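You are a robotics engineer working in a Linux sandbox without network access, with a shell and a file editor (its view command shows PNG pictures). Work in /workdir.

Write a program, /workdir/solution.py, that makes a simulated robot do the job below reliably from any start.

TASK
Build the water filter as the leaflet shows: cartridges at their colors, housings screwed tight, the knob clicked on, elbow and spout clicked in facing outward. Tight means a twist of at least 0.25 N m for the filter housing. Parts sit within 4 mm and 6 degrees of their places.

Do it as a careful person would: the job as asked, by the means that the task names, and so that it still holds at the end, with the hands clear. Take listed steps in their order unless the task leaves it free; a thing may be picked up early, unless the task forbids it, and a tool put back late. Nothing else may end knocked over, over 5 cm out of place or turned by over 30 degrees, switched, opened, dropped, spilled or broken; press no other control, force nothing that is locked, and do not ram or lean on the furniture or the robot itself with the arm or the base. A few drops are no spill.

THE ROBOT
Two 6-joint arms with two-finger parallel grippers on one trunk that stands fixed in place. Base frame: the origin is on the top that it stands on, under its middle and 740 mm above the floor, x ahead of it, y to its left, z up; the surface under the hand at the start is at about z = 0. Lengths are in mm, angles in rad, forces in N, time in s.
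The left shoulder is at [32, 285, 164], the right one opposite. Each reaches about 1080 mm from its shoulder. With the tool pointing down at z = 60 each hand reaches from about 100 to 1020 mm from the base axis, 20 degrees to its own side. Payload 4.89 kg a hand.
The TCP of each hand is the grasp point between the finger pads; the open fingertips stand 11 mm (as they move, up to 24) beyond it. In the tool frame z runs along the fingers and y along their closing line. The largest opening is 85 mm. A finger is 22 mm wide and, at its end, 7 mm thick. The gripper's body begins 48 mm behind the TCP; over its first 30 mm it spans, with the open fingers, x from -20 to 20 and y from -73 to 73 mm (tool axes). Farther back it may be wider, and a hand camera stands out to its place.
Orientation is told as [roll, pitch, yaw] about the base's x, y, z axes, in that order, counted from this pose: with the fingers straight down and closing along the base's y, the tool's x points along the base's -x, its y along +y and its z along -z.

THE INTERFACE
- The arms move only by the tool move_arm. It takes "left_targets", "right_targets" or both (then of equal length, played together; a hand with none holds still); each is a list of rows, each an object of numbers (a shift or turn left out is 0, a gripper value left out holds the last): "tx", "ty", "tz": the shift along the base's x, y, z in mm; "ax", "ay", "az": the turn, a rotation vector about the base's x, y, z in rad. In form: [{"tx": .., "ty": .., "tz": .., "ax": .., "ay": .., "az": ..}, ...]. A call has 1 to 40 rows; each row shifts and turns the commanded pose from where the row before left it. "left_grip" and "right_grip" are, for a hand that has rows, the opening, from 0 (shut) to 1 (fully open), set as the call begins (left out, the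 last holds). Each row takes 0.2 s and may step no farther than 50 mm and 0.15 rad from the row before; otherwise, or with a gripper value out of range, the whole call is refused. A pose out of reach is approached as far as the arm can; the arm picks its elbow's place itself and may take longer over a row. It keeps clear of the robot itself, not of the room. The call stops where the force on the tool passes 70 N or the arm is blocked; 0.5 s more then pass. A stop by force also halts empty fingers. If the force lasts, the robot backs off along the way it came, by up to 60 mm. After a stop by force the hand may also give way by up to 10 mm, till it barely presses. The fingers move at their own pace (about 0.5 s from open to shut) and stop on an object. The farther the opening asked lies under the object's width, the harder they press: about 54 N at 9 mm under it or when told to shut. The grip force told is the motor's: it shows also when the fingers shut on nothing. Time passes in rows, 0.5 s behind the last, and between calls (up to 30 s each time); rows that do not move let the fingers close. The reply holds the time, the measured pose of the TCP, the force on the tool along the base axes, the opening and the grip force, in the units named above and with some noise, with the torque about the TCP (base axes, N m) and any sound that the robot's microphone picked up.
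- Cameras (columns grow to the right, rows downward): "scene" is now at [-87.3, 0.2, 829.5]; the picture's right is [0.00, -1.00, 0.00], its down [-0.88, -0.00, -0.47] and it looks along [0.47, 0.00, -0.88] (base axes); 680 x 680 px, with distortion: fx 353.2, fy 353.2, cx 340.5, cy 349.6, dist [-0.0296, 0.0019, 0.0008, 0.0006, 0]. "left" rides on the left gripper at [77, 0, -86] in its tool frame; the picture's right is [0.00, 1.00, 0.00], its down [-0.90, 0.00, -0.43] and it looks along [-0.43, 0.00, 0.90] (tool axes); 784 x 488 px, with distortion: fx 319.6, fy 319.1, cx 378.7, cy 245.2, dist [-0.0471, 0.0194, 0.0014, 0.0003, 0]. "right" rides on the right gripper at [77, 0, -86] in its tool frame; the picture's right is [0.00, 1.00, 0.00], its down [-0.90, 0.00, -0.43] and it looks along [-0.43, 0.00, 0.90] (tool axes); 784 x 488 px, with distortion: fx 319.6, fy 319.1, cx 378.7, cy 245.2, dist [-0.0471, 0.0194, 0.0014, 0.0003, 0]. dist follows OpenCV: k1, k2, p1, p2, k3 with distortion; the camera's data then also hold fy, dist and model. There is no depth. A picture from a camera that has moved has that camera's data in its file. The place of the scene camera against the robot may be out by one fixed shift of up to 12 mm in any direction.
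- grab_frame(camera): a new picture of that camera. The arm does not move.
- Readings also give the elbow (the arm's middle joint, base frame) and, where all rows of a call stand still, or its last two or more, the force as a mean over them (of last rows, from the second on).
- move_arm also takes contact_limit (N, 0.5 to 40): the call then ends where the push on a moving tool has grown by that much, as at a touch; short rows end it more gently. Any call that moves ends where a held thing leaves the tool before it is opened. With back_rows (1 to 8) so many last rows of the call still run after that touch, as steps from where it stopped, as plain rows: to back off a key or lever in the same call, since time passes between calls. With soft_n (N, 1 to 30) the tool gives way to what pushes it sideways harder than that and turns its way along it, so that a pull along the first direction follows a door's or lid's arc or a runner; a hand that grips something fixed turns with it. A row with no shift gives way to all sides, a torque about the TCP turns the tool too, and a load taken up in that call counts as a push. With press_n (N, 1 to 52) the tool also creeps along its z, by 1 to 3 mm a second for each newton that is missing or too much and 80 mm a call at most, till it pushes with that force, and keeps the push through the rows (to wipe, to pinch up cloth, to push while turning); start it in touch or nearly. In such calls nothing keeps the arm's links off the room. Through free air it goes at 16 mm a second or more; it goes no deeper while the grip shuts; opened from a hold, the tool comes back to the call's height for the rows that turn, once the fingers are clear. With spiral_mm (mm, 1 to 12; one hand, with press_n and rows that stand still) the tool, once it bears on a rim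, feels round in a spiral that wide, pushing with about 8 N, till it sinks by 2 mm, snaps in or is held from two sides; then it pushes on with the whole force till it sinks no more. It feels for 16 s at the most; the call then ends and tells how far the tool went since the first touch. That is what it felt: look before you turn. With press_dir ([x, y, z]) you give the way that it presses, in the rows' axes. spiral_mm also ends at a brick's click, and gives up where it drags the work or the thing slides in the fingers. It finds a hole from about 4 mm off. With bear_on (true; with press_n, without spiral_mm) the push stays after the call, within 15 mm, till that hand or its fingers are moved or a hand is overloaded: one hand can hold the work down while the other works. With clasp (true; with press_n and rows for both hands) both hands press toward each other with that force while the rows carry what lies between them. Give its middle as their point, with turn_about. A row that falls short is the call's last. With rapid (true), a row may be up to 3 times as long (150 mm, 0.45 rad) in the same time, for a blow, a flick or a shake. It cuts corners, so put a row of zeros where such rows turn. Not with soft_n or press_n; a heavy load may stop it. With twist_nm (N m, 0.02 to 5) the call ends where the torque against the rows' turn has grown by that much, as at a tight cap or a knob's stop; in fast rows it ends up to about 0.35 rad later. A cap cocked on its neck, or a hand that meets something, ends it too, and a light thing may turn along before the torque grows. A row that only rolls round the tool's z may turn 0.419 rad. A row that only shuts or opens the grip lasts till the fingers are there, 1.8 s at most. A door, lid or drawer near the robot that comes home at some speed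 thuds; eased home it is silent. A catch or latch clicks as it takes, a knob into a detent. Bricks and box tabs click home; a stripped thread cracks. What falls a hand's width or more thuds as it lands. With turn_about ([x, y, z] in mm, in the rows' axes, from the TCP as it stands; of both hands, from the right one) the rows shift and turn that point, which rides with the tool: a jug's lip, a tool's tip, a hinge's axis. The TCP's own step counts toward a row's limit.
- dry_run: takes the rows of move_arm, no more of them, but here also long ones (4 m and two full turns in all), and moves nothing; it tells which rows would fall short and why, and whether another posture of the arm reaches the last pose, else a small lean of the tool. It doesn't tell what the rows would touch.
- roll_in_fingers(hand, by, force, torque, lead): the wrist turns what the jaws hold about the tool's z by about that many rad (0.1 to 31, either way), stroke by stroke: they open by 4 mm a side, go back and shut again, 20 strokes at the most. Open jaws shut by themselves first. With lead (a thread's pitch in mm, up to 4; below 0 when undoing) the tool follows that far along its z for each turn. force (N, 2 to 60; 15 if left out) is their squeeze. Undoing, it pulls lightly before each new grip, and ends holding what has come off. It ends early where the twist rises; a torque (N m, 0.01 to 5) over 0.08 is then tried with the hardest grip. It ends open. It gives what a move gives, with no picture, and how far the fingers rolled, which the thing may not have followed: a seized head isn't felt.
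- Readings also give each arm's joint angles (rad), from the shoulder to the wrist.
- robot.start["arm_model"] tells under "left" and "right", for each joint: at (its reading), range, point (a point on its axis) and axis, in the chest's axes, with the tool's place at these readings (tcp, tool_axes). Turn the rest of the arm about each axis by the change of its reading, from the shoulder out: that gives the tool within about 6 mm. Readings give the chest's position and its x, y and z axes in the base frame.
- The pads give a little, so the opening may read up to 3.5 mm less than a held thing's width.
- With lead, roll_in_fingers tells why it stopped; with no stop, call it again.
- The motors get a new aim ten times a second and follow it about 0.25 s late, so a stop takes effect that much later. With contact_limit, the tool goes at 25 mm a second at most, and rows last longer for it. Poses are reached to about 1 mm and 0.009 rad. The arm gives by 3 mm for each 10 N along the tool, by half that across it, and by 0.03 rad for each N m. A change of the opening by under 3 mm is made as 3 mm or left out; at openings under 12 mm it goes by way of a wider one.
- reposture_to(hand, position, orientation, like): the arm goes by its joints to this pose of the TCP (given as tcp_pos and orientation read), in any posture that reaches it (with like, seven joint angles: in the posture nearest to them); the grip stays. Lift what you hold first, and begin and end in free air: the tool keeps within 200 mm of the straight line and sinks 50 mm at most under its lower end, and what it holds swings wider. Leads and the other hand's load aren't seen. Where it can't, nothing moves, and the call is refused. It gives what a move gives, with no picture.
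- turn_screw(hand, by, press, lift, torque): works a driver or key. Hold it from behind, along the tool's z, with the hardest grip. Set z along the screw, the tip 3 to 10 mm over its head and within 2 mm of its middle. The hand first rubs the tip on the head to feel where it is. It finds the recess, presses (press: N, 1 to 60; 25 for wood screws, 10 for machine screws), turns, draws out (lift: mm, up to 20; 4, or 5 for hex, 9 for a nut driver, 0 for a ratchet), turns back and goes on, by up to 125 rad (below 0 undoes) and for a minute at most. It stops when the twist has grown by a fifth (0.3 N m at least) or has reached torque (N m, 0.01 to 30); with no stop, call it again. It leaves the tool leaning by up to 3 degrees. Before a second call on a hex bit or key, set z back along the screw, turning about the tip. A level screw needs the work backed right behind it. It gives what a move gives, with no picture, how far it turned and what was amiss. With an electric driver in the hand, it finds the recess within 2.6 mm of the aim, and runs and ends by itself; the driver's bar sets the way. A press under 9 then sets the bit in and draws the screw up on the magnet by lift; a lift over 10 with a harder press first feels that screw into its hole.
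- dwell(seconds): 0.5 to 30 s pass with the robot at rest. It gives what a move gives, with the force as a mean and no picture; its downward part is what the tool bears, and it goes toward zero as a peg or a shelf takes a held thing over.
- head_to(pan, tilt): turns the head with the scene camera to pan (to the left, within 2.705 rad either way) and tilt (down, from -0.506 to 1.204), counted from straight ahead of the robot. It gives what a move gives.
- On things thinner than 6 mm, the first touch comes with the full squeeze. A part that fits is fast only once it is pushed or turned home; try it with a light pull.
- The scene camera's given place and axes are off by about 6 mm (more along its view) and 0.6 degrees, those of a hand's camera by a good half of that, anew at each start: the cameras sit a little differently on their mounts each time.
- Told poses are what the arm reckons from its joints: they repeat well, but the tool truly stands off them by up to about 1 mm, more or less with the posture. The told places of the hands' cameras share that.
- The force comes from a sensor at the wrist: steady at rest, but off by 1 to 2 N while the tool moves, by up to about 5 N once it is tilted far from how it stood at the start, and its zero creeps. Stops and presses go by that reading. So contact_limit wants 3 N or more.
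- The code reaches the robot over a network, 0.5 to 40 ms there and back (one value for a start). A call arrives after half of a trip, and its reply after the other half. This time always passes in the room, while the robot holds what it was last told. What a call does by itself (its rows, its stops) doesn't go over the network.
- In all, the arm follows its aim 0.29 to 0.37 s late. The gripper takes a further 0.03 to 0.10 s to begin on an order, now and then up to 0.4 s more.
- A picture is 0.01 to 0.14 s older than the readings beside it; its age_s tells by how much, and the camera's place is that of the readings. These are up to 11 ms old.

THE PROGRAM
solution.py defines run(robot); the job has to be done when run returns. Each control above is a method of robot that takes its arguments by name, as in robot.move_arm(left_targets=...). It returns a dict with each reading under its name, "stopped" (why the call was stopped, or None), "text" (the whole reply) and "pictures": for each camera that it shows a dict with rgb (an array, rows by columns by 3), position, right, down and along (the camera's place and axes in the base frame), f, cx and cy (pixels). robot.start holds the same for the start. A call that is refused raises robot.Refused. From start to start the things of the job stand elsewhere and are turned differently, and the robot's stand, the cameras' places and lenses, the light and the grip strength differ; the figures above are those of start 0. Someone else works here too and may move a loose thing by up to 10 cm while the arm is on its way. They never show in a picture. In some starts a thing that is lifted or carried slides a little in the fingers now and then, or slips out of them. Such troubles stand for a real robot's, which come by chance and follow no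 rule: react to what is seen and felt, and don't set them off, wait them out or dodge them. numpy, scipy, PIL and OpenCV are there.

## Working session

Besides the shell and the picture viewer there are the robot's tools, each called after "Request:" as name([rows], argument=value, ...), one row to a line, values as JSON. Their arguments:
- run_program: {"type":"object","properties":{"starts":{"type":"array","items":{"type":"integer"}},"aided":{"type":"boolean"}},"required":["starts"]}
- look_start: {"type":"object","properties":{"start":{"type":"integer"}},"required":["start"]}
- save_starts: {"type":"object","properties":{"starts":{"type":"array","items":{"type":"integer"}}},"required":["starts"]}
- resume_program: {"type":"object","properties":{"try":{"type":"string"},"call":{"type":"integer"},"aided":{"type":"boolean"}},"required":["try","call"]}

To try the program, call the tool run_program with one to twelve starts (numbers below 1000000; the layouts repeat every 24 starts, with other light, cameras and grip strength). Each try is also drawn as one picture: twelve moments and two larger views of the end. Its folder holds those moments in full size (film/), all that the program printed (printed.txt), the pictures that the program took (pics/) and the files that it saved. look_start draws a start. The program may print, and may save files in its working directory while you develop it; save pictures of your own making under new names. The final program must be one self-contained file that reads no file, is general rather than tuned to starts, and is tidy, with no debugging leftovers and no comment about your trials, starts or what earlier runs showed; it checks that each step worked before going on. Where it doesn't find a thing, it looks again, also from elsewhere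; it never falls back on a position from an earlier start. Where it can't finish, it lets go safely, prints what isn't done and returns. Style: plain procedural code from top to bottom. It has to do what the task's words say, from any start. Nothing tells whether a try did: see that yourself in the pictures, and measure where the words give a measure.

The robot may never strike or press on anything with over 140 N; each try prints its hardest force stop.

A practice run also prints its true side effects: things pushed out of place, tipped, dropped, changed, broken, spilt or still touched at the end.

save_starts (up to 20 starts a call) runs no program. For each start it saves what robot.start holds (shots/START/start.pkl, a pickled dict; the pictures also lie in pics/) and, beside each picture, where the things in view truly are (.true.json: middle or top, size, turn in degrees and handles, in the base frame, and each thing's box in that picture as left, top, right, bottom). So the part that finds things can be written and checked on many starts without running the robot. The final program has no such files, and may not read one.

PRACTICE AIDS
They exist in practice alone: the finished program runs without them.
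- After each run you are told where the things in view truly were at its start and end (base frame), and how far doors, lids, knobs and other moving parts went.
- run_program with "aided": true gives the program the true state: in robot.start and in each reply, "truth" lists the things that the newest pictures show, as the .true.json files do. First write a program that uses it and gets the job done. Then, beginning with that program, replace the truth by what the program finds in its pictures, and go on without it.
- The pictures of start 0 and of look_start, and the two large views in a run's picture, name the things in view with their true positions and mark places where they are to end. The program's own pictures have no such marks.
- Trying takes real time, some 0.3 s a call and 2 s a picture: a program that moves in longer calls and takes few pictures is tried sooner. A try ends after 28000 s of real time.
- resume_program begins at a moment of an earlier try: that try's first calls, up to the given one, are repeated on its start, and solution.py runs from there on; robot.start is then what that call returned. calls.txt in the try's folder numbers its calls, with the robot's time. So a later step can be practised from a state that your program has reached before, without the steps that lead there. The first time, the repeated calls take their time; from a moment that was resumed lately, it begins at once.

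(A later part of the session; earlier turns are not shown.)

```bash
cd /workdir && wc -l src/*.py && cat src/10_geometry.py src/20_shapes.py src/30_arm.py
```

```text
   96 src/10_geometry.py
  173 src/20_shapes.py
  103 src/30_arm.py
  245 src/40_paths.py
  142 src/50_edges.py
  250 src/55_search.py
  235 src/60_looking.py
  246 src/70_grasps.py
  191 src/80_handling.py
  224 src/90_steps.py
 1905 total
"""Builds the water filter in the leaflet's order: elbow, seal rings, cartridges, housings, knob, spout.

Lengths are in mm and angles in rad. A pose is a 4 x 4 matrix. A part's frame has its origin at the
middle of its foot, z up its axis and x along its nozzle or hook. All that is known about the robot
and the things on the table is kept in one dict, called job.
"""
import itertools

import cv2
import numpy as np
from scipy.sparse.csgraph import dijkstra
from scipy.spatial.transform import Rotation


# ---------------------------------------------------------------- poses

def pose(position=(0, 0, 0), turn=(0, 0, 0)):
    """The pose with this position and rotation vector, or the poses for rows of them."""
    position, turn = np.broadcast_arrays(position, turn)
    frame = np.tile(np.eye(4), position.shape[:-1] + (1, 1))
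    frame[..., :3, :3] = Rotation.from_rotvec(np.array(turn, float)).as_matrix()
    frame[..., :3, 3] = position
    return frame


def spin(angle):
    return pose(turn=np.multiply.outer(angle, (0, 0, 1)))


def pitch(angle):
    return pose(turn=np.multiply.outer(angle, (0, 1, 0)))


def shifted(frame, shift):
    moved = frame.copy()
    moved[..., :3, 3] += shift
    return moved


def raised(frame, height):
    return shifted(frame, (0, 0, height))


def backed(tool, distance):
    """A tool pose drawn back along its fingers."""
    return shifted(tool, -distance * tool[..., :3, 2])


def levelled(frame, height):
    """The upright pose with a frame's place and heading, at a height."""
    return pose((*frame[:2, 3], height), (0, 0, heading(frame[:3, 0])))


def inverse(frame):
    return np.linalg.inv(frame)


def carried(frame, points):
    """Points given in a frame (or in each of several frames), in that frame's parent."""
    return np.asarray(points, float) @ np.swapaxes(frame[..., :3, :3], -1, -2) + frame[..., None, :3, 3]


def turn_between(first, second):
    return Rotation.from_matrix(second[:3, :3] @ first[:3, :3].T).as_rotvec()


def length(vectors):
    return np.sqrt(np.sum(np.square(vectors), axis=-1))


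def unit(vectors):
    return vectors / np.maximum(length(vectors), 1e-9)[..., None]


def heading(vector):
    return np.arctan2(vector[1], vector[0])


def wrapped(angle):
    return (angle + np.pi) % (2 * np.pi) - np.pi


def circle(count):
    return np.arange(count) * 2 * np.pi / count


def line(first, second, step=5.0, turn=0.05):
    """Poses on the straight way from one pose to another, without the first."""
    shift, rotation = second[:3, 3] - first[:3, 3], turn_between(first, second)
    count = int(max(1, np.ceil(length(shift) / step), np.ceil(length(rotation) / turn)))
    share = np.arange(1, count + 1)[:, None] / count
    frames = np.tile(first, (count, 1, 1))
    frames[:, :3, :3] = Rotation.from_rotvec(share * rotation).as_matrix() @ first[:3, :3]
    return shifted(frames, share * shift)


# ---------------------------------------------------------------- the shapes of the things

def turned(colour, profile, at=(0, 0, 0), axis=(0, 0, 1), bore=0.0, rims=True):
    """A round solid, from its (height, radius) profile along an axis."""
    heights, radii = np.array(profile, float).T
    at, axis = np.array(at, float), unit(np.array(axis, float))
    ends, spread = at + heights[[0, -1], None] * axis, radii.max() * np.sqrt(1.0001 - axis ** 2)
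    return dict(colour=colour, heights=heights, radii=radii, at=at, axis=axis, bore=bore, rims=rims, rounding=0.0,
                low=ends.min(axis=0) - spread, high=ends.max(axis=0) + spread)


def block(colour, low, high, rounding=0.0):
    return dict(colour=colour, low=np.array(low, float), high=np.array(high, float), rounding=rounding)


def tube(colour, points, radius):
    return [turned(colour, [(0, radius), (length(b - a), radius)], a, b - a, rims=False)
            for a, b in zip(points, points[1:])]


def cartridge(colour):
    return [turned(colour, [(0, 18.15), (90, 18.15)], bore=8.6),
            turned("grey", [(1.6, 18.35), (8.2, 18.35)]), turned("grey", [(81.8, 18.35), (88.4, 18.35)])]


# Places on the base, whose x runs from the inlet to the outlet.
DECK, SOCKET_TOP, STEM_TOP, BOSS_TOP, PEG_TOP = 30.0, 46.0, 40.0, 50.0, 65.0
INLET, OUTLET, STEM = (-162.0, 0.0), (152.0, 24.0), (152.0, -26.0)
BOSSES = [(-100.0, 0.0), (-10.0, 0.0), (80.0, 0.0)]
CARTRIDGES = ["white cartridge", "black cartridge", "green cartridge"]
FACING = {"elbow": np.pi, "spout": 0.0}
PIN = 14.0
# Where the spout's foot stands in its holder.
HOLES = [(-28.5, 0.0, 8.0), (28.5, 0.0, 8.0)]
HOOK = np.array([(0, 0, 88)] + [(33 - 33 * np.cos(a), 0, 124 + 33 * np.sin(a)) for a in np.linspace(0, np.pi, 7)]
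                + [(66, 0, 114)])

SHAPES = {
    "base": [block("white", (-185, -52, 3), (185, 52, DECK), rounding=4),
             turned("white", [(DECK, 4), (STEM_TOP, 4)], STEM + (0,))]
            + [turned("grey", [(DECK, 20.7), (46.3, 20.7), (BOSS_TOP, 18.5)], at + (0,)) for at in BOSSES]
            + [turned("grey", [(49.5, 6.5), (62.8, 6.5), (PEG_TOP, 4.5)], at + (0,)) for at in BOSSES]
            + [turned("grey", [(DECK, 12), (SOCKET_TOP, 12)], at + (0,), bore=6.75) for at in (INLET, OUTLET)],
    "elbow": [turned("blue", [(0, 3.6), (1.2, 4.9), (PIN + 0.5, 4.9)]),
              turned("blue", [(PIN, 10.8), (42, 10.8), (45, 8)]),
              turned("white", [(9.5, 7), (21, 7)], (0, 0, 33.1), (1, 0, 0)),
              turned("white", [(20.6, 5.7), (29.6, 4.8)], (0, 0, 33.1), (1, 0, 0))],
    "ring": [turned("red", [(1.2, 27), (3.8, 27)], bore=21.9)],
    "white cartridge": cartridge("white"),
    "black cartridge": cartridge("black"),
    "green cartridge": cartridge("green"),
    "housing": [turned("blue", [(0, 27.9), (16, 27.9)], bore=22.6),
                turned("clear", [(16, 25.8), (94, 25.8)], rims=False),
                turned("blue", [(94, 26.6), (112.5, 26.6), (113.8, 24.4)])],
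    "knob": [turned("black", [(0, 12.9), (19.8, 12.9), (22, 11)])],
    "spout": [turned("metal", [(0, 3.6), (1.2, 4.9), (PIN + 0.5, 4.9)]),
              turned("metal", [(PIN, 14), (18, 14)]),
              turned("metal", [(17.5, 8.5), (84, 8.5), (89.5, 4.2)])] + tube("metal", HOOK, 3.9),
    "holder": [block("wood", (-55, -26, 0), (55, 26, 22))],
    "rest": [block("wood", (-110, -11, 0), (110, 11, 12))],
    "leaflet": [block("paper", (-210, 0, 0), (210, 1, 297))],
    "prop": [block("paper", (-210, 0, 0), (210, 195, 4)), block("paper", (-150, 100, 0), (150, 195, 170))],
}


def lying(height, slope=0.0, roll=0.0):
    """The pose of a part on its side, its top toward +x and lower than its foot by the slope."""
    return pose((0, 0, height)) @ pitch(np.pi / 2 + slope) @ spin(roll)


def on_its_top(height):
    return pose((0, 0, height), (np.pi, 0, 0))


# The ways in which each thing can rest, up to its place and heading on the table.
RESTING = {
    "leaflet": [pose((0, 0, 4.7), (-0.524, 0, 0))],
    "base": [pose()],
    "holder": [pose()],
    "rest": [pose()],
    "housing": [lying(27.9, 0.011), pose(), on_its_top(113.8)],
    "white cartridge": [pose(), lying(18.6)],
    "black cartridge": [pose(), lying(18.6)],
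    "green cartridge": [pose(), lying(18.6)],
    "ring": [pose((0, 0, 12)), pose()],
    "spout": [lying(14.7, 0.085, 1.645), lying(14.7, 0.085, -1.645)],
    "elbow": [lying(11, 0, 1.37), lying(11, 0, -1.37), on_its_top(45)],
    "knob": [pose(), lying(13)],
}


def bounds(solids):
    return np.min([solid["low"] for solid in solids], axis=0), np.max([solid["high"] for solid in solids], axis=0)


def middle_of(solids):
    return np.mean(bounds(solids), axis=0)


def moved(solids, frame):
    """Round solids given in a frame, in that frame's parent."""
    return [turned(solid["colour"], np.stack([solid["heights"], solid["radii"]], 1), carried(frame, solid["at"])[0],
                   frame[:3, :3] @ solid["axis"], solid["bore"], solid["rims"]) for solid in solids]


def distance_to(solids, points, hollow=False):
    """How far points, given in a thing's frame, lie outside its solids (below 0: inside)."""
    nearest = np.full(points.shape[:-1], np.inf)
    for solid in solids:
        if "axis" not in solid:
            beyond = np.maximum(solid["low"] - points, points - solid["high"]) + solid["rounding"]
        else:
            offset = points - solid["at"]
            height = offset @ solid["axis"]
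            radius = np.sqrt(np.maximum(np.sum(offset * offset, axis=-1) - height ** 2, 0))
            across = radius - np.interp(height, solid["heights"], solid["radii"])
            if hollow and solid["bore"]:
                across = np.maximum(across, solid["bore"] - radius)
            beyond = np.stack([across, np.maximum(solid["heights"][0] - height, height - solid["heights"][-1])], -1)
        distance = length(np.maximum(beyond, 0)) + np.minimum(beyond.max(axis=-1), 0)
        nearest = np.minimum(nearest, distance - solid["rounding"])
    return nearest


def square_to(axis):
    """Two directions square to an axis and to each other."""
    first = unit(np.cross(axis, (0, 1, 0) if abs(axis[1]) < 0.9 else (1, 0, 0)))
    return first, np.cross(axis, first)


def corners_of(solid):
    """Points whose hull is the solid."""
    if "axis" not in solid:
        return np.array(list(itertools.product(*zip(solid["low"], solid["high"]))))
    around = np.c_[np.cos(circle(14)), np.sin(circle(14))] @ square_to(solid["axis"])
    return np.vstack([solid["at"] + height * solid["axis"] + radius * around
                      for height, radius in zip(solid["heights"], solid["radii"])])


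def spread(low, high, step):
    """The middles of equal pieces, about a step long, between two values."""
    count = max(1, round((high - low) / step))
    return low + (high - low) * (np.arange(count) + 0.5) / count


def skin(solids, step):
    """Points all over the outside of solids, about a step apart, with their normals and colours."""
    points, normals, colours = [], [], []
    for solid in solids:
        patches = []
        if "axis" not in solid:
            for axis, (side, sign) in itertools.product(range(3), (("low", -1), ("high", 1))):
                ticks = [spread(low, high, step) for low, high in zip(solid["low"], solid["high"])]
                ticks[axis] = solid[side][axis]
                patches.append((np.stack(np.meshgrid(*ticks), -1).reshape(-1, 3), sign * np.eye(3)[axis]))
        else:
            heights, radii = solid["heights"], solid["radii"]
            hoops = [(height, np.interp(height, heights, radii), 0) for height in spread(heights[0], heights[-1], step)]
            for end, sign in (0, -1), (-1, 1):
                hoops += [(heights[end], radius, sign) for radius in spread(solid["bore"], radii[end], step)]
            first, second = square_to(solid["axis"])
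            for height, radius, sign in hoops:
                angles = circle(max(4, round(2 * np.pi * radius / step)))[:, None] + height
                outward = np.cos(angles) * first + np.sin(angles) * second
                patches.append((solid["at"] + height * solid["axis"] + radius * outward,
                                sign * solid["axis"] if sign else outward))
        for patch, normal in patches:
            points.append(patch)
            normals.append(np.broadcast_to(normal, patch.shape))
            colours += [solid["colour"]] * len(patch)
    points, normals = np.vstack(points), np.vstack(normals)
    outside = distance_to(solids, points + 1.5 * normals, hollow=True) > 0
    return points[outside], normals[outside], np.array(colours)[outside]


# ---------------------------------------------------------------- the arms

SIDE = {"left": 1.0, "right": -1.0}
OTHER = {"left": "right", "right": "left"}
DOWN = np.diag([-1.0, 1.0, -1.0, 1.0])
UP = np.array([0.0, 0.0, 1.0])
# The left arm's measures; the right arm is its mirror image.
SHOULDER = np.array([60.0, 420.0, 164.0])
UPPER_ARM, FOREARM, WRIST_ASIDE, WRIST_AHEAD, HAND_LENGTH = 425.0, 392.0, 134.0, 100.0, 242.0
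JOINT_LOW = np.array([-1.6, -1.3, 0.35, -1.05, 0.3, -3.0])
JOINT_HIGH = np.array([1.6, 1.6, 2.73, 4.6, 2.6, 3.0])
# About how far the hand goes for a radian of each joint.
JOINT_LEVERS = np.array([600.0, 600.0, 450.0, 300.0, 280.0, 100.0])
# Out of the other arm's way and out of the scene camera's view of the table.
PARKED = np.array([1.0, -0.25, 1.0, 2.3, 2.4, 0.0])
FULL_OPENING = 85.0


def joints_for(hand, tools):
    """The six joint angles for tool poses, elbow up; nan where a pose is out of reach."""
    mirror = np.array([1, SIDE[hand], 1])
    tool_x, tool_z = tools[..., :3, 0] * mirror, tools[..., :3, 2] * mirror
    wrist = tools[..., :3, 3] * mirror - SHOULDER - HAND_LENGTH * tool_z
    with np.errstate(invalid="ignore", divide="ignore"):
        bearing = np.arctan2(wrist[..., 1], wrist[..., 0]) + np.arcsin(WRIST_ASIDE / length(wrist[..., :2]))
        ahead = np.stack([np.cos(bearing), np.sin(bearing), 0 * bearing], -1)
        aside = np.cross(UP, ahead)
        link = np.cross(tool_z, aside)
        bend = np.arctan2(length(link), -np.sum(tool_z * aside, -1))
        link = unit(link)
        end = wrist - WRIST_AHEAD * link
        out, up = np.sum(end * ahead, -1), end[..., 2]
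        elbow = np.arccos((out ** 2 + up ** 2 - UPPER_ARM ** 2 - FOREARM ** 2) / (2 * UPPER_ARM * FOREARM))
        lift = np.arctan2(out, up) - np.arctan2(FOREARM * np.sin(elbow), UPPER_ARM + FOREARM * np.cos(elbow))
        nod = lift + elbow + np.arctan2(link[..., 2], np.sum(link * ahead, -1))
        roll = np.arctan2(np.sum(np.cross(tool_z, link) * tool_x, -1), -np.sum(link * tool_x, -1))
        joints = np.stack([-bearing, lift, elbow, nod, bend, roll], -1)
        joints[~np.all((joints > JOINT_LOW) & (joints < JOINT_HIGH), -1)] = np.nan
    return joints


def spheres_along(rods):
    """Spheres (x, y, z, radius) strung along rods (one end, other end, radius, count)."""
    strings = [np.linspace(a, b, count, axis=-2) for a, b, _, count in rods]
    return np.concatenate([np.insert(string, 3, rod[2], axis=-1) for string, rod in zip(strings, rods)], axis=-2)


def spheres_in(frames, spheres):
    centres = carried(frames, spheres[:, :3])
    return np.concatenate([centres, np.broadcast_to(spheres[:, 3:], centres.shape[:-1] + (1,))], axis=-1)


def arm_at(hand, joints):
    """For rows of joint angles: the tool poses, and spheres that fill the arm's links, by name."""
    swing, lift, elbow, nod, bend, roll = np.atleast_2d(joints).T[..., None]
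    ahead = np.hstack([np.cos(swing), -np.sin(swing), 0 * swing])
    aside = np.cross(UP, ahead)
    knee = SHOULDER + UPPER_ARM * (np.sin(lift) * ahead + np.cos(lift) * UP)
    end = knee + FOREARM * (np.sin(lift + elbow) * ahead + np.cos(lift + elbow) * UP)
    link = np.cos(lift + elbow - nod) * ahead - np.sin(lift + elbow - nod) * UP
    wrist = end - WRIST_ASIDE * aside + WRIST_AHEAD * link
    tool_z = -np.cos(bend) * aside - np.sin(bend) * np.cross(link, aside)
    tool_x = -np.cos(roll) * link + np.sin(roll) * np.cross(tool_z, link)
    mirror = np.array([1, SIDE[hand], 1])
    tools = np.tile(np.eye(4), (len(swing), 1, 1))
    tools[:, :3, 0], tools[:, :3, 2] = tool_x * mirror, tool_z * mirror
    tools[:, :3, 1] = np.cross(tools[:, :3, 2], tools[:, :3, 0])
    tools[:, :3, 3] = (wrist + HAND_LENGTH * tool_z) * mirror
    rods = dict(mount=[(SHOULDER - 140 * UP + 0 * aside, SHOULDER + 20 * UP + 0 * aside, 82, 5),
                       (SHOULDER - 60 * aside, SHOULDER - 160 * aside, 84, 5)],
                shoulder=[(SHOULDER - 80 * aside, SHOULDER - 185 * aside, 82, 5)],
                upper=[(SHOULDER - 138 * aside, knee - 138 * aside, 62, 8)],
                forearm=[(knee - 150 * aside, knee, 66, 4), (knee, end, 46, 9)],
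                wrist=[(end + 20 * aside, end - 100 * aside, 44, 4),
                       (wrist - (WRIST_AHEAD + 20) * link, wrist - 20 * tool_z, 44, 4)])
    return tools, {name: spheres_along(rods[name]) * np.append(mirror, 1) for name in rods}


def fingertip(opening):
    """How far the fingertips stand beyond the TCP; the fingers swing on links."""
    return np.sqrt(57.5 ** 2 - (opening / 2 - 5.6) ** 2) - 32.8


def finger_spheres(opening):
    """Spheres that fill both fingers, in the tool frame."""
    half, tip = opening / 2, fingertip(opening)
    rods = [((x, half + 3.75, tip - 3.3), (x, half + 3.75, tip - 34), 3.75, 6) for x in (-7.7, 0, 7.7)]
    for x in (-1, 1):
        rods += [((5 * x, half + 7, tip - 12), (5 * x, half + 7, tip - 36), 6.5, 4),
                 ((5 * x, half + 13, tip - 40), (5 * x, half + 23, tip - 52), 10, 2),
                 ((10 * x, half + 9, tip - 46), (10 * x, 16, -72), 10, 5)]
    finger = spheres_along(rods + [((0, half + 23, tip - 56), (0, 49 + opening / 7, -62 - opening / 3.5), 15, 3)])
    return np.vstack([finger, finger * (1, -1, 1, 1)])


# The gripper's body with its camera, in the tool frame, and the mast of the scene camera.
PALM = spheres_along([((0, -9, -68), (0, 9, -68), 21, 2), ((0, -28, -88), (0, 28, -88), 22, 3),
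                      ((0, 0, -125), (0, 0, -290), 42, 6), ((-38, 0, -96), (-38, 0, -108), 24, 2),
                      ((82, -6, -100), (82, 6, -100), 28, 2), ((45, 0, -122), (60, 0, -118), 18, 2)])
MAST = spheres_along([((0, 0, 30), (0, 0, 80), 45, 2), ((-40, 0, 110), (40, 0, 110), 28, 4),
                      ((0, 0, 100), (-87, 0, 830), 14, 25), ((-87, 0, 790), (-87, 0, 850), 50, 2)])
```

```bash
cd /workdir && cat src/40_paths.py src/50_edges.py
```

```text
# ---------------------------------------------------------------- keeping clear

FAR = 40.0
NO_LOAD = np.zeros((0, 4))


class NoWay(RuntimeError):
    pass


def new_thing(kind, frame=np.eye(4), solids=None):
    return dict(kind=kind, pose=frame, solids=solids or SHAPES[kind], leans=False)


def besides(things, thing):
    return [other for other in things if other is not thing]


def things_like(job, kind):
    return [thing for thing in job["things"] if thing["kind"] == kind]


def gaps_to(things, spheres, far=FAR):
    """How far each sphere stays from the things, up to far."""
    flat = spheres.reshape(-1, 4)
    gaps = np.full(len(flat), far)
    for thing in things:
        low, high = bounds(thing["solids"])
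        middle = carried(thing["pose"], (low + high) / 2)[0]
        half = np.abs(thing["pose"][:3, :3]) @ (high - low) / 2 + far
        near = np.flatnonzero(flat[:, 2] - flat[:, 3] < middle[2] + half[2])
        near = near[np.all(np.abs(flat[near, :2] - middle[:2]) < half[:2] + flat[near, 3:], axis=1)]
        if len(near):
            distance = distance_to(thing["solids"], carried(inverse(thing["pose"]), flat[near, :3]), hollow=True)
            gaps[near] = np.minimum(gaps[near], distance - flat[near, 3])
    return gaps.reshape(spheres.shape[:-1])


def gap_between(first, second):
    """The least gap between two sets of spheres, for each row of them."""
    a, b = first[..., :3], second[..., :3]
    square = np.sum(a * a, -1)[..., None] + np.sum(b * b, -1)[..., None, :] - 2 * a @ np.swapaxes(b, -1, -2)
    return (np.sqrt(np.maximum(square, 0)) - first[..., 3:] - second[..., None, :, 3]).min(axis=(-1, -2))


def arm_spheres(hand, joints):
    """Spheres that fill a whole arm with its open hand."""
    tools, links = arm_at(hand, joints)
    in_hand = spheres_in(tools, np.vstack([PALM, finger_spheres(FULL_OPENING)[::5]]))
    return np.concatenate(list(links.values()) + [in_hand], axis=1)[0]


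def rooms_round(job, hand, joints, opening, load=NO_LOAD, skip=(), at_table=False, other_joints=PARKED):
    """For rows of joint angles: the room left at the shoulder, to the robot itself, and round the hand and the arm.

    The things in skip do not count, and with at_table the fingers and the load may come down to the table.
    Gaps that cannot be large (under the shoulder, to the robot itself) count fourfold.
    """
    rooms = np.full((len(joints), 6), -np.inf)
    reached = np.flatnonzero(~np.isnan(joints).any(axis=1))
    things = [thing for thing in job["things"] if not any(thing is other for other in skip)]
    other_arm = arm_spheres(OTHER[hand], other_joints)
    # The shoulder sweeps low over the table as the arm swings outward, so all that it passes counts.
    swings = np.arange(JOINT_HIGH[0], JOINT_LOW[0], -0.04)
    shoulders = arm_at(hand, np.outer(swings, np.eye(6)[0]))[1]["shoulder"]
    swept = np.minimum.accumulate(gaps_to(things, shoulders).min(axis=1))
    for rows in np.array_split(reached, len(reached) // 300 + 1) if len(reached) else []:
        tools, links = arm_at(hand, joints[rows])
        fingers = spheres_in(tools, np.vstack([finger_spheres(opening), load]))
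        palm = spheres_in(tools, PALM)
        arm = np.concatenate([links["upper"][:, 1:], links["forearm"], links["wrist"]], axis=1)
        end = np.concatenate([links["wrist"], palm, fingers[:, ::5]], axis=1)
        own = np.minimum.reduce([gap_between(end, np.concatenate([links["mount"], links["upper"]], axis=1)),
                                 gap_between(np.concatenate([arm, palm], axis=1), MAST),
                                 gap_between(np.concatenate([links["forearm"], end], axis=1), other_arm)])
        over_shoulder = length(links["wrist"][:, -1, :2] - (SHOULDER * (1, SIDE[hand], 1))[:2]) - WRIST_ASIDE
        gaps = [4 * (np.interp(-joints[rows, 0], -swings, swept) - 3), 4 * (own - job["self margin"]), over_shoulder - 10]
        for spheres, slack, low in (fingers, 0, at_table), (palm, 3, False), (arm, 8, False):
            over_table = spheres[..., 2] - spheres[..., 3]
            over_table[low & (over_table > -2.5)] = FAR
            gaps.append(np.minimum(gaps_to(things + job["walls"], spheres), over_table).min(axis=1) - slack)
        rooms[rows] = np.transpose(gaps)
    return rooms


def room(*arguments, **options):
    """The least of the rooms round an arm."""
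    return np.maximum(rooms_round(*arguments, **options).min(axis=1), -FAR)


def joint_distance(first, second):
    return length((first - second) * JOINT_LEVERS)


def joint_line(first, second):
    return np.linspace(first, second, int(joint_distance(first, second) / 14) + 2)


def find_way(job, hand, goal, wanted):
    """Joint angles that lead from where the arm is to the goal with the wanted room, or None.

    The shortest route through a net of raised and random postures is tried, until one is clear.
    """
    opening, load = job["opening"][hand], load_of(job, hand)
    ends = np.array([joints_now(job, hand), goal])
    other_joints = joints_now(job, OTHER[hand])
    end_rooms = rooms_round(job, hand, ends, opening, load, other_joints=other_joints)

    def clear(joints):
        # Where the ends are tight, the room has to grow away from them; the shoulder's may stay as it is.
        growth = joint_distance(joints[:, None], ends)[..., None] * (0, 0.1, 0.1, 0.1, 0.1, 0.1)
        needed = np.minimum(np.min(end_rooms - 1 + growth, axis=1), wanted)
        return np.all(rooms_round(job, hand, joints, opening, load, other_joints=other_joints) >= needed, axis=1)

    random = np.random.default_rng(0)
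    postures = np.vstack([ends, ends.mean(axis=0)])
    tools = arm_at(hand, postures)[0]
    nodes = np.vstack([joints_for(hand, raised(tools, height)) for height in (30, 70, 120, 180, 260)] + [PARKED])
    nodes = nodes[~np.isnan(nodes).any(axis=1)]
    seeds = np.vstack([postures, nodes])
    nodes = np.vstack([nodes, np.clip(random.choice(seeds, 120) + random.normal(0, 0.3, (120, 6)), JOINT_LOW, JOINT_HIGH)])
    nodes = np.vstack([ends, nodes[clear(nodes)]])
    costs = joint_distance(nodes[:, None], nodes) ** 1.1 + 250
    checked = set()
    for _ in range(120):
        before = dijkstra(costs, indices=0, return_predecessors=True)[1]
        if before[1] < 0:
            break
        route = [1]
        while route[0]:
            route.insert(0, before[route[0]])
        for a, b in zip(route, route[1:]):
            if (a, b) not in checked and not clear(joint_line(nodes[a], nodes[b])).all():
                costs[a, b] = costs[b, a] = 0
                break
            checked.add((a, b))
        else:
            return nodes[route]
    return None


def load_of(job, hand):
    """Small spheres all over what a hand holds, in its tool frame."""
    held = job["held"][hand]
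    return NO_LOAD if held is None else load_spheres(held)


def load_spheres(held):
    return np.insert(carried(held["in hand"], skin(held["solids"], 16)[0]), 3, 1.0, axis=1)


# ---------------------------------------------------------------- moving

def tool_now(job, hand):
    reading = job["reading"]
    return pose(reading[hand + "_tcp_pos"], Rotation.from_euler("xyz", reading[hand + "_orientation"]).as_rotvec()) @ DOWN


def joints_now(job, hand):
    return np.delete(job["reading"][hand + "_joint angles"], 2)


def apart(first, second):
    """How far two tool poses lie apart; a turn counts as it shows 80 mm from its axis."""
    return max(length(first[:3, 3] - second[:3, 3]), 80 * length(turn_between(first, second)))


def move(job, hand, goals, step=45.0, turn=0.14, opening=None, **options):
    """Goes straight through the goals, with the options of move_arm. Tells why it was stopped, if it was.

    The rows count from the pose last commanded, which is kept track of as the hand's aim.
    """
    rows, last = [], job["aim"][hand]
    for goal in goals:
        for frame in line(last, goal, step, turn):
            row = np.r_[frame[:3, 3] - last[:3, 3], turn_between(last, frame)]
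            rows.append(dict(zip(("tx", "ty", "tz", "ax", "ay", "az"), row.tolist())))
            last = frame
    if opening is not None:
        options[hand + "_grip"], job["opening"][hand] = opening / FULL_OPENING, opening
    for first in range(0, len(rows), 40):
        job["reading"] = job["robot"].move_arm(**{hand + "_targets": rows[first:first + 40]}, **options)
        if job["reading"]["stopped"]:
            break
    stopped, now = job["reading"]["stopped"], tool_now(job, hand)
    job["aim"][hand] = now if stopped or apart(now, last) > 1.5 else last
    return stopped


def grip(job, hand, opening):
    """Sets the fingers and tells the opening that they come to."""
    move(job, hand, [job["aim"][hand]], opening=opening)
    job["opening"][hand] = job["reading"][hand + "_gripper_width"]
    return job["opening"][hand]


def go_straight(job, hand, goal, within=1.5, step=25.0):
    """Goes straight to a pose in free air and comes to rest there."""
    for _ in range(4):
        stopped = move(job, hand, [goal, goal], step)
        miss = apart(tool_now(job, hand), goal)
        if stopped or miss > 30:
            raise RuntimeError("the %s arm was stopped on a straight way" % hand)
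        if miss < within:
            break
        job["aim"][hand] = tool_now(job, hand)


def travel(job, hand, goal):
    """Takes a hand to a pose by a clear way, after parking the other one."""
    if hand != job["working hand"]:
        park(job, job["working hand"])
        job["working hand"] = hand
    follow_way(job, hand, goal)


def park(job, hand):
    if joint_distance(joints_now(job, hand), PARKED) > 20:
        follow_way(job, hand, arm_at(hand, PARKED)[0][0])


def follow_way(job, hand, goal):
    joints = joints_for(hand, goal)
    if np.isnan(joints).any():
        raise RuntimeError("a pose is out of the %s arm's reach" % hand)
    for _ in range(3):
        ways = (find_way(job, hand, joints, wanted) for wanted in (28, 14, 5))
        way = next((way for way in ways if way is not None), None)
        if way is None:
            raise NoWay("the %s arm finds no clear way" % hand)
        goals = []
        for first, second in zip(way, way[1:]):
            tools = arm_at(hand, joint_line(first, second))[0]
            effort = np.cumsum([0] + [max(length(b[:3, 3] - a[:3, 3]) / 42, length(turn_between(a, b)) / 0.13) + 1e-6
                                      for a, b in zip(tools, tools[1:])])
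            shares = np.interp(np.linspace(0, effort[-1], int(effort[-1]) + 2), effort, np.linspace(0, 1, len(effort)))
            goals += list(arm_at(hand, first + np.r_[shares[1:], 1][:, None] * (second - first))[0])
        if move(job, hand, goals[:-2] + [goal, goal]):
            raise RuntimeError("the %s arm was stopped on its way" % hand)
        if apart(tool_now(job, hand), goal) < 12:
            return
        job["self margin"] += 4
    raise RuntimeError("the %s arm does not get to its goal" % hand)


# ---------------------------------------------------------------- fitting outlines to the edges in pictures

# How far a pose may be off, along and about the axes of a frame.
ON_TABLE = np.array([10, 10, 0.05, 0.0005, 0.0005, 0.2])
ANY_WAY = np.array([10, 10, 10, 0.2, 0.2, 0.2])
MOUNT_PLAY = np.array([4, 4, 6, 0.008, 0.008, 0.008])


def camera_pose(job, picture):
    """Where the camera really was: its told pose, corrected for how it sits on its mount."""
    return picture["told"] @ job["mounts"][picture["camera"]]


def pixels_of(picture, points):
    """The pixels of points given in the camera's frame."""
    return points[..., :2] / np.maximum(points[..., 2:], 1) * picture["focus"] + picture["centre"]


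def value_at(image, pixels, layers=...):
    """The values of an image at pixels; its border stands for all that lies outside."""
    columns = np.clip(pixels[..., 0] + 0.5, 0, image.shape[1] - 1).astype(np.intp)
    return image[np.clip(pixels[..., 1] + 0.5, 0, image.shape[0] - 1).astype(np.intp), columns, layers]


def outline(solids, eye, step):
    """Points about a step apart on the edges of solids as seen from the eye, and the edges' directions."""
    points, directions = [], []

    def add_line(first, second):
        points.append(first + spread(0, 1, step / length(second - first))[:, None] * (second - first))
        directions.append(np.broadcast_to(unit(second - first), points[-1].shape))

    for solid in solids:
        if "axis" not in solid:
            # A rounded edge shows only where it is a silhouette.
            half = (solid["high"] - solid["low"]) / 2 - solid["rounding"]
            for i, signs in itertools.product(range(3), itertools.product((-1, 1), repeat=2)):
                corner, along = np.insert(signs, i, 0), np.eye(3)[i]
                middle = middle_of([solid]) + corner * half
                outward = unit(np.cross(along, eye - middle))
                outward = outward * np.sign(outward @ corner) * solid["rounding"]
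                if np.all(outward * corner >= 0):
                    add_line(middle + outward - half * along, middle + outward + half * along)
            continue
        axis, heights, radii = solid["axis"], solid["heights"], solid["radii"]
        middles = solid["at"] + heights[:, None] * axis
        toward = eye - solid["at"] - (eye - solid["at"]) @ axis * axis
        ahead, aside = unit(toward), np.cross(axis, unit(toward))
        rims = list(zip(middles, radii)) + [(middles[end], solid["bore"]) for end in (0, -1) if solid["bore"]]
        for middle, radius in rims if solid["rims"] else []:
            angles = circle(int(2 * np.pi * radius / step) + 6)[:, None]
            outward = np.cos(angles) * ahead + np.sin(angles) * aside
            points.append(middle + radius * outward)
            directions.append(np.cross(axis, outward))
        for i, sign in itertools.product(range(len(radii) - 1), (-1, 1)):
            if abs(radii[i + 1] - radii[i]) < 0.9 and length(toward) > radii[i]:
                cosine = radii[i] / length(toward)
                outward = cosine * ahead + sign * np.sqrt(1 - cosine ** 2) * aside
                add_line(middles[i] + radii[i] * outward, middles[i + 1] + radii[i + 1] * outward)
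    return np.vstack(points), np.vstack(directions)


def hidden_by(things, points, eye):
    """Which points lie behind any of the things, as seen from the eye."""
    rays = points[:, None] + 0.8 * 1.22 ** np.arange(27)[:, None] * unit(eye - points)[:, None]
    return gaps_to(things, np.insert(rays, 3, 0, axis=-1), far=0.0).min(axis=1) < -0.25


def find_edges(picture, pixels, normals, reach):
    """For each pixel: how far along its normal the best edge within reach lies, and how sure that is."""
    offsets = np.arange(-reach - 1.5, reach + 1.51, 0.5)
    along = normals[:, ::-1] * (-1, 1)
    grid = (pixels[:, None, None] + offsets[:, None, None] * normals[:, None, None]
            + np.array([-1.5, 0, 1.5])[:, None] * along[:, None, None]).reshape(len(pixels), -1, 2)
    colours = cv2.remap(picture["smooth"], grid.astype(np.float32), None, cv2.INTER_LINEAR)
    colours = colours.reshape(len(pixels), len(offsets), 3, 3).mean(axis=2)
    slopes = length(colours[:, 2:] - colours[:, :-2])
    before, here, after = slopes[:, :-2], slopes[:, 1:-1], slopes[:, 2:]
    peaks = here * ((here >= before) & (here >= after))
    best = np.arange(len(pixels)), np.argmax(peaks * np.exp(-0.5 * (offsets[2:-2] / reach) ** 2), axis=1)
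    between = 0.25 * (before - after)[best] / np.minimum((before - 2 * here + after)[best], -1e-6)
    return offsets[2:-2][best[1]] + np.clip(between, -0.25, 0.25), np.clip((peaks[best] - 2) / 12, 0, 1)


def match_outline(job, picture, thing, others, reach):
    """Pairs a thing's visible outline with a picture's edges: points, pixels, normals and weights."""
    camera = camera_pose(job, picture)
    seen_from = inverse(camera) @ thing["pose"]
    step = 3.5 * length(seen_from[:3, 3]) / picture["focus"][0]
    points, directions = outline(thing["solids"], inverse(seen_from)[:3, 3], step)
    pixels = pixels_of(picture, carried(seen_from, points))
    along = pixels_of(picture, carried(seen_from, points + 0.1 * directions)) - pixels
    seen = value_at(picture["free"], pixels) & (carried(seen_from, points)[:, 2] > 30)
    seen[seen] = ~hidden_by([thing] + others, carried(thing["pose"], points[seen]), camera[:3, 3])
    points, pixels, normals = points[seen], pixels[seen], unit(along[seen])[:, ::-1] * (-1, 1)
    offsets, weights = find_edges(picture, pixels, normals, reach) if seen.any() else np.zeros((2, 0))
    return points, pixels + offsets[:, None] * normals, normals, weights


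def twist_of(frame):
    return np.r_[frame[:3, 3], Rotation.from_matrix(frame[:3, :3]).as_rotvec()]


def fit_outline(job, pictures, thing, play, axes=None, cameras=(), reaches=(4, 3, 2, 2), others=()):
    """Moves a thing, and the named cameras on their mounts, until its outline lies on the pictures' edges.

    It may move by about play along and about the axes of a frame: by default upright ones at its middle.
    Tells for each picture how many points of the outline meet an edge, and how many are in view.
    """
    first_pose = thing["pose"]
    axes = pose(carried(first_pose, middle_of(thing["solids"]))[0]) if axes is None else axes
    others = [other for other in others if other is not thing]
    plays = np.concatenate([play] + [MOUNT_PLAY] * len(cameras))
    state = np.concatenate([np.zeros(6)] + [twist_of(job["mounts"][camera]) for camera in cameras])
    for reach in reaches:
        matches = [match_outline(job, picture, thing, others, reach) for picture in pictures]
        for _ in range(5):
            stiffness, pull, tallies = np.diag(plays ** -2.0), -state / plays ** 2, []
            for picture, (points, pixels, normals, weights) in zip(pictures, matches):
                camera = camera_pose(job, picture)
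                seen = carried(inverse(camera) @ thing["pose"], points)
                misses = np.sum((pixels - pixels_of(picture, seen)) * normals, axis=1)
                sideways = normals * picture["focus"] / seen[:, 2:]
                slopes = np.c_[sideways, -np.sum(sideways * seen[:, :2], axis=1) / seen[:, 2]]
                in_axes = inverse(axes) @ camera
                turned_slopes = slopes @ in_axes[:3, :3].T
                rows = np.zeros((len(seen), len(state)))
                rows[:, :6] = np.c_[turned_slopes, np.cross(carried(in_axes, seen) - state[:3], turned_slopes)]
                if picture["camera"] in cameras:
                    first = 6 + 6 * cameras.index(picture["camera"])
                    rows[:, first:first + 6] = -np.c_[slopes, np.cross(seen, slopes)]
                trust = 0.3 * weights / (max(0.4, reach / 4) ** 2 + misses ** 2)
                stiffness += rows.T @ (trust[:, None] * rows)
                pull += rows.T @ (trust * misses)
                tallies.append((np.sum(weights * (np.abs(misses) < 0.8)), len(misses)))
            state = state + np.linalg.solve(stiffness, pull)
            thing["pose"] = axes @ pose(state[:3], state[3:6]) @ inverse(axes) @ first_pose
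            for camera, twist in zip(cameras, state[6:].reshape(-1, 6)):
                job["mounts"][camera] = pose(twist[:3], twist[3:])
    return np.array(tallies).T
```

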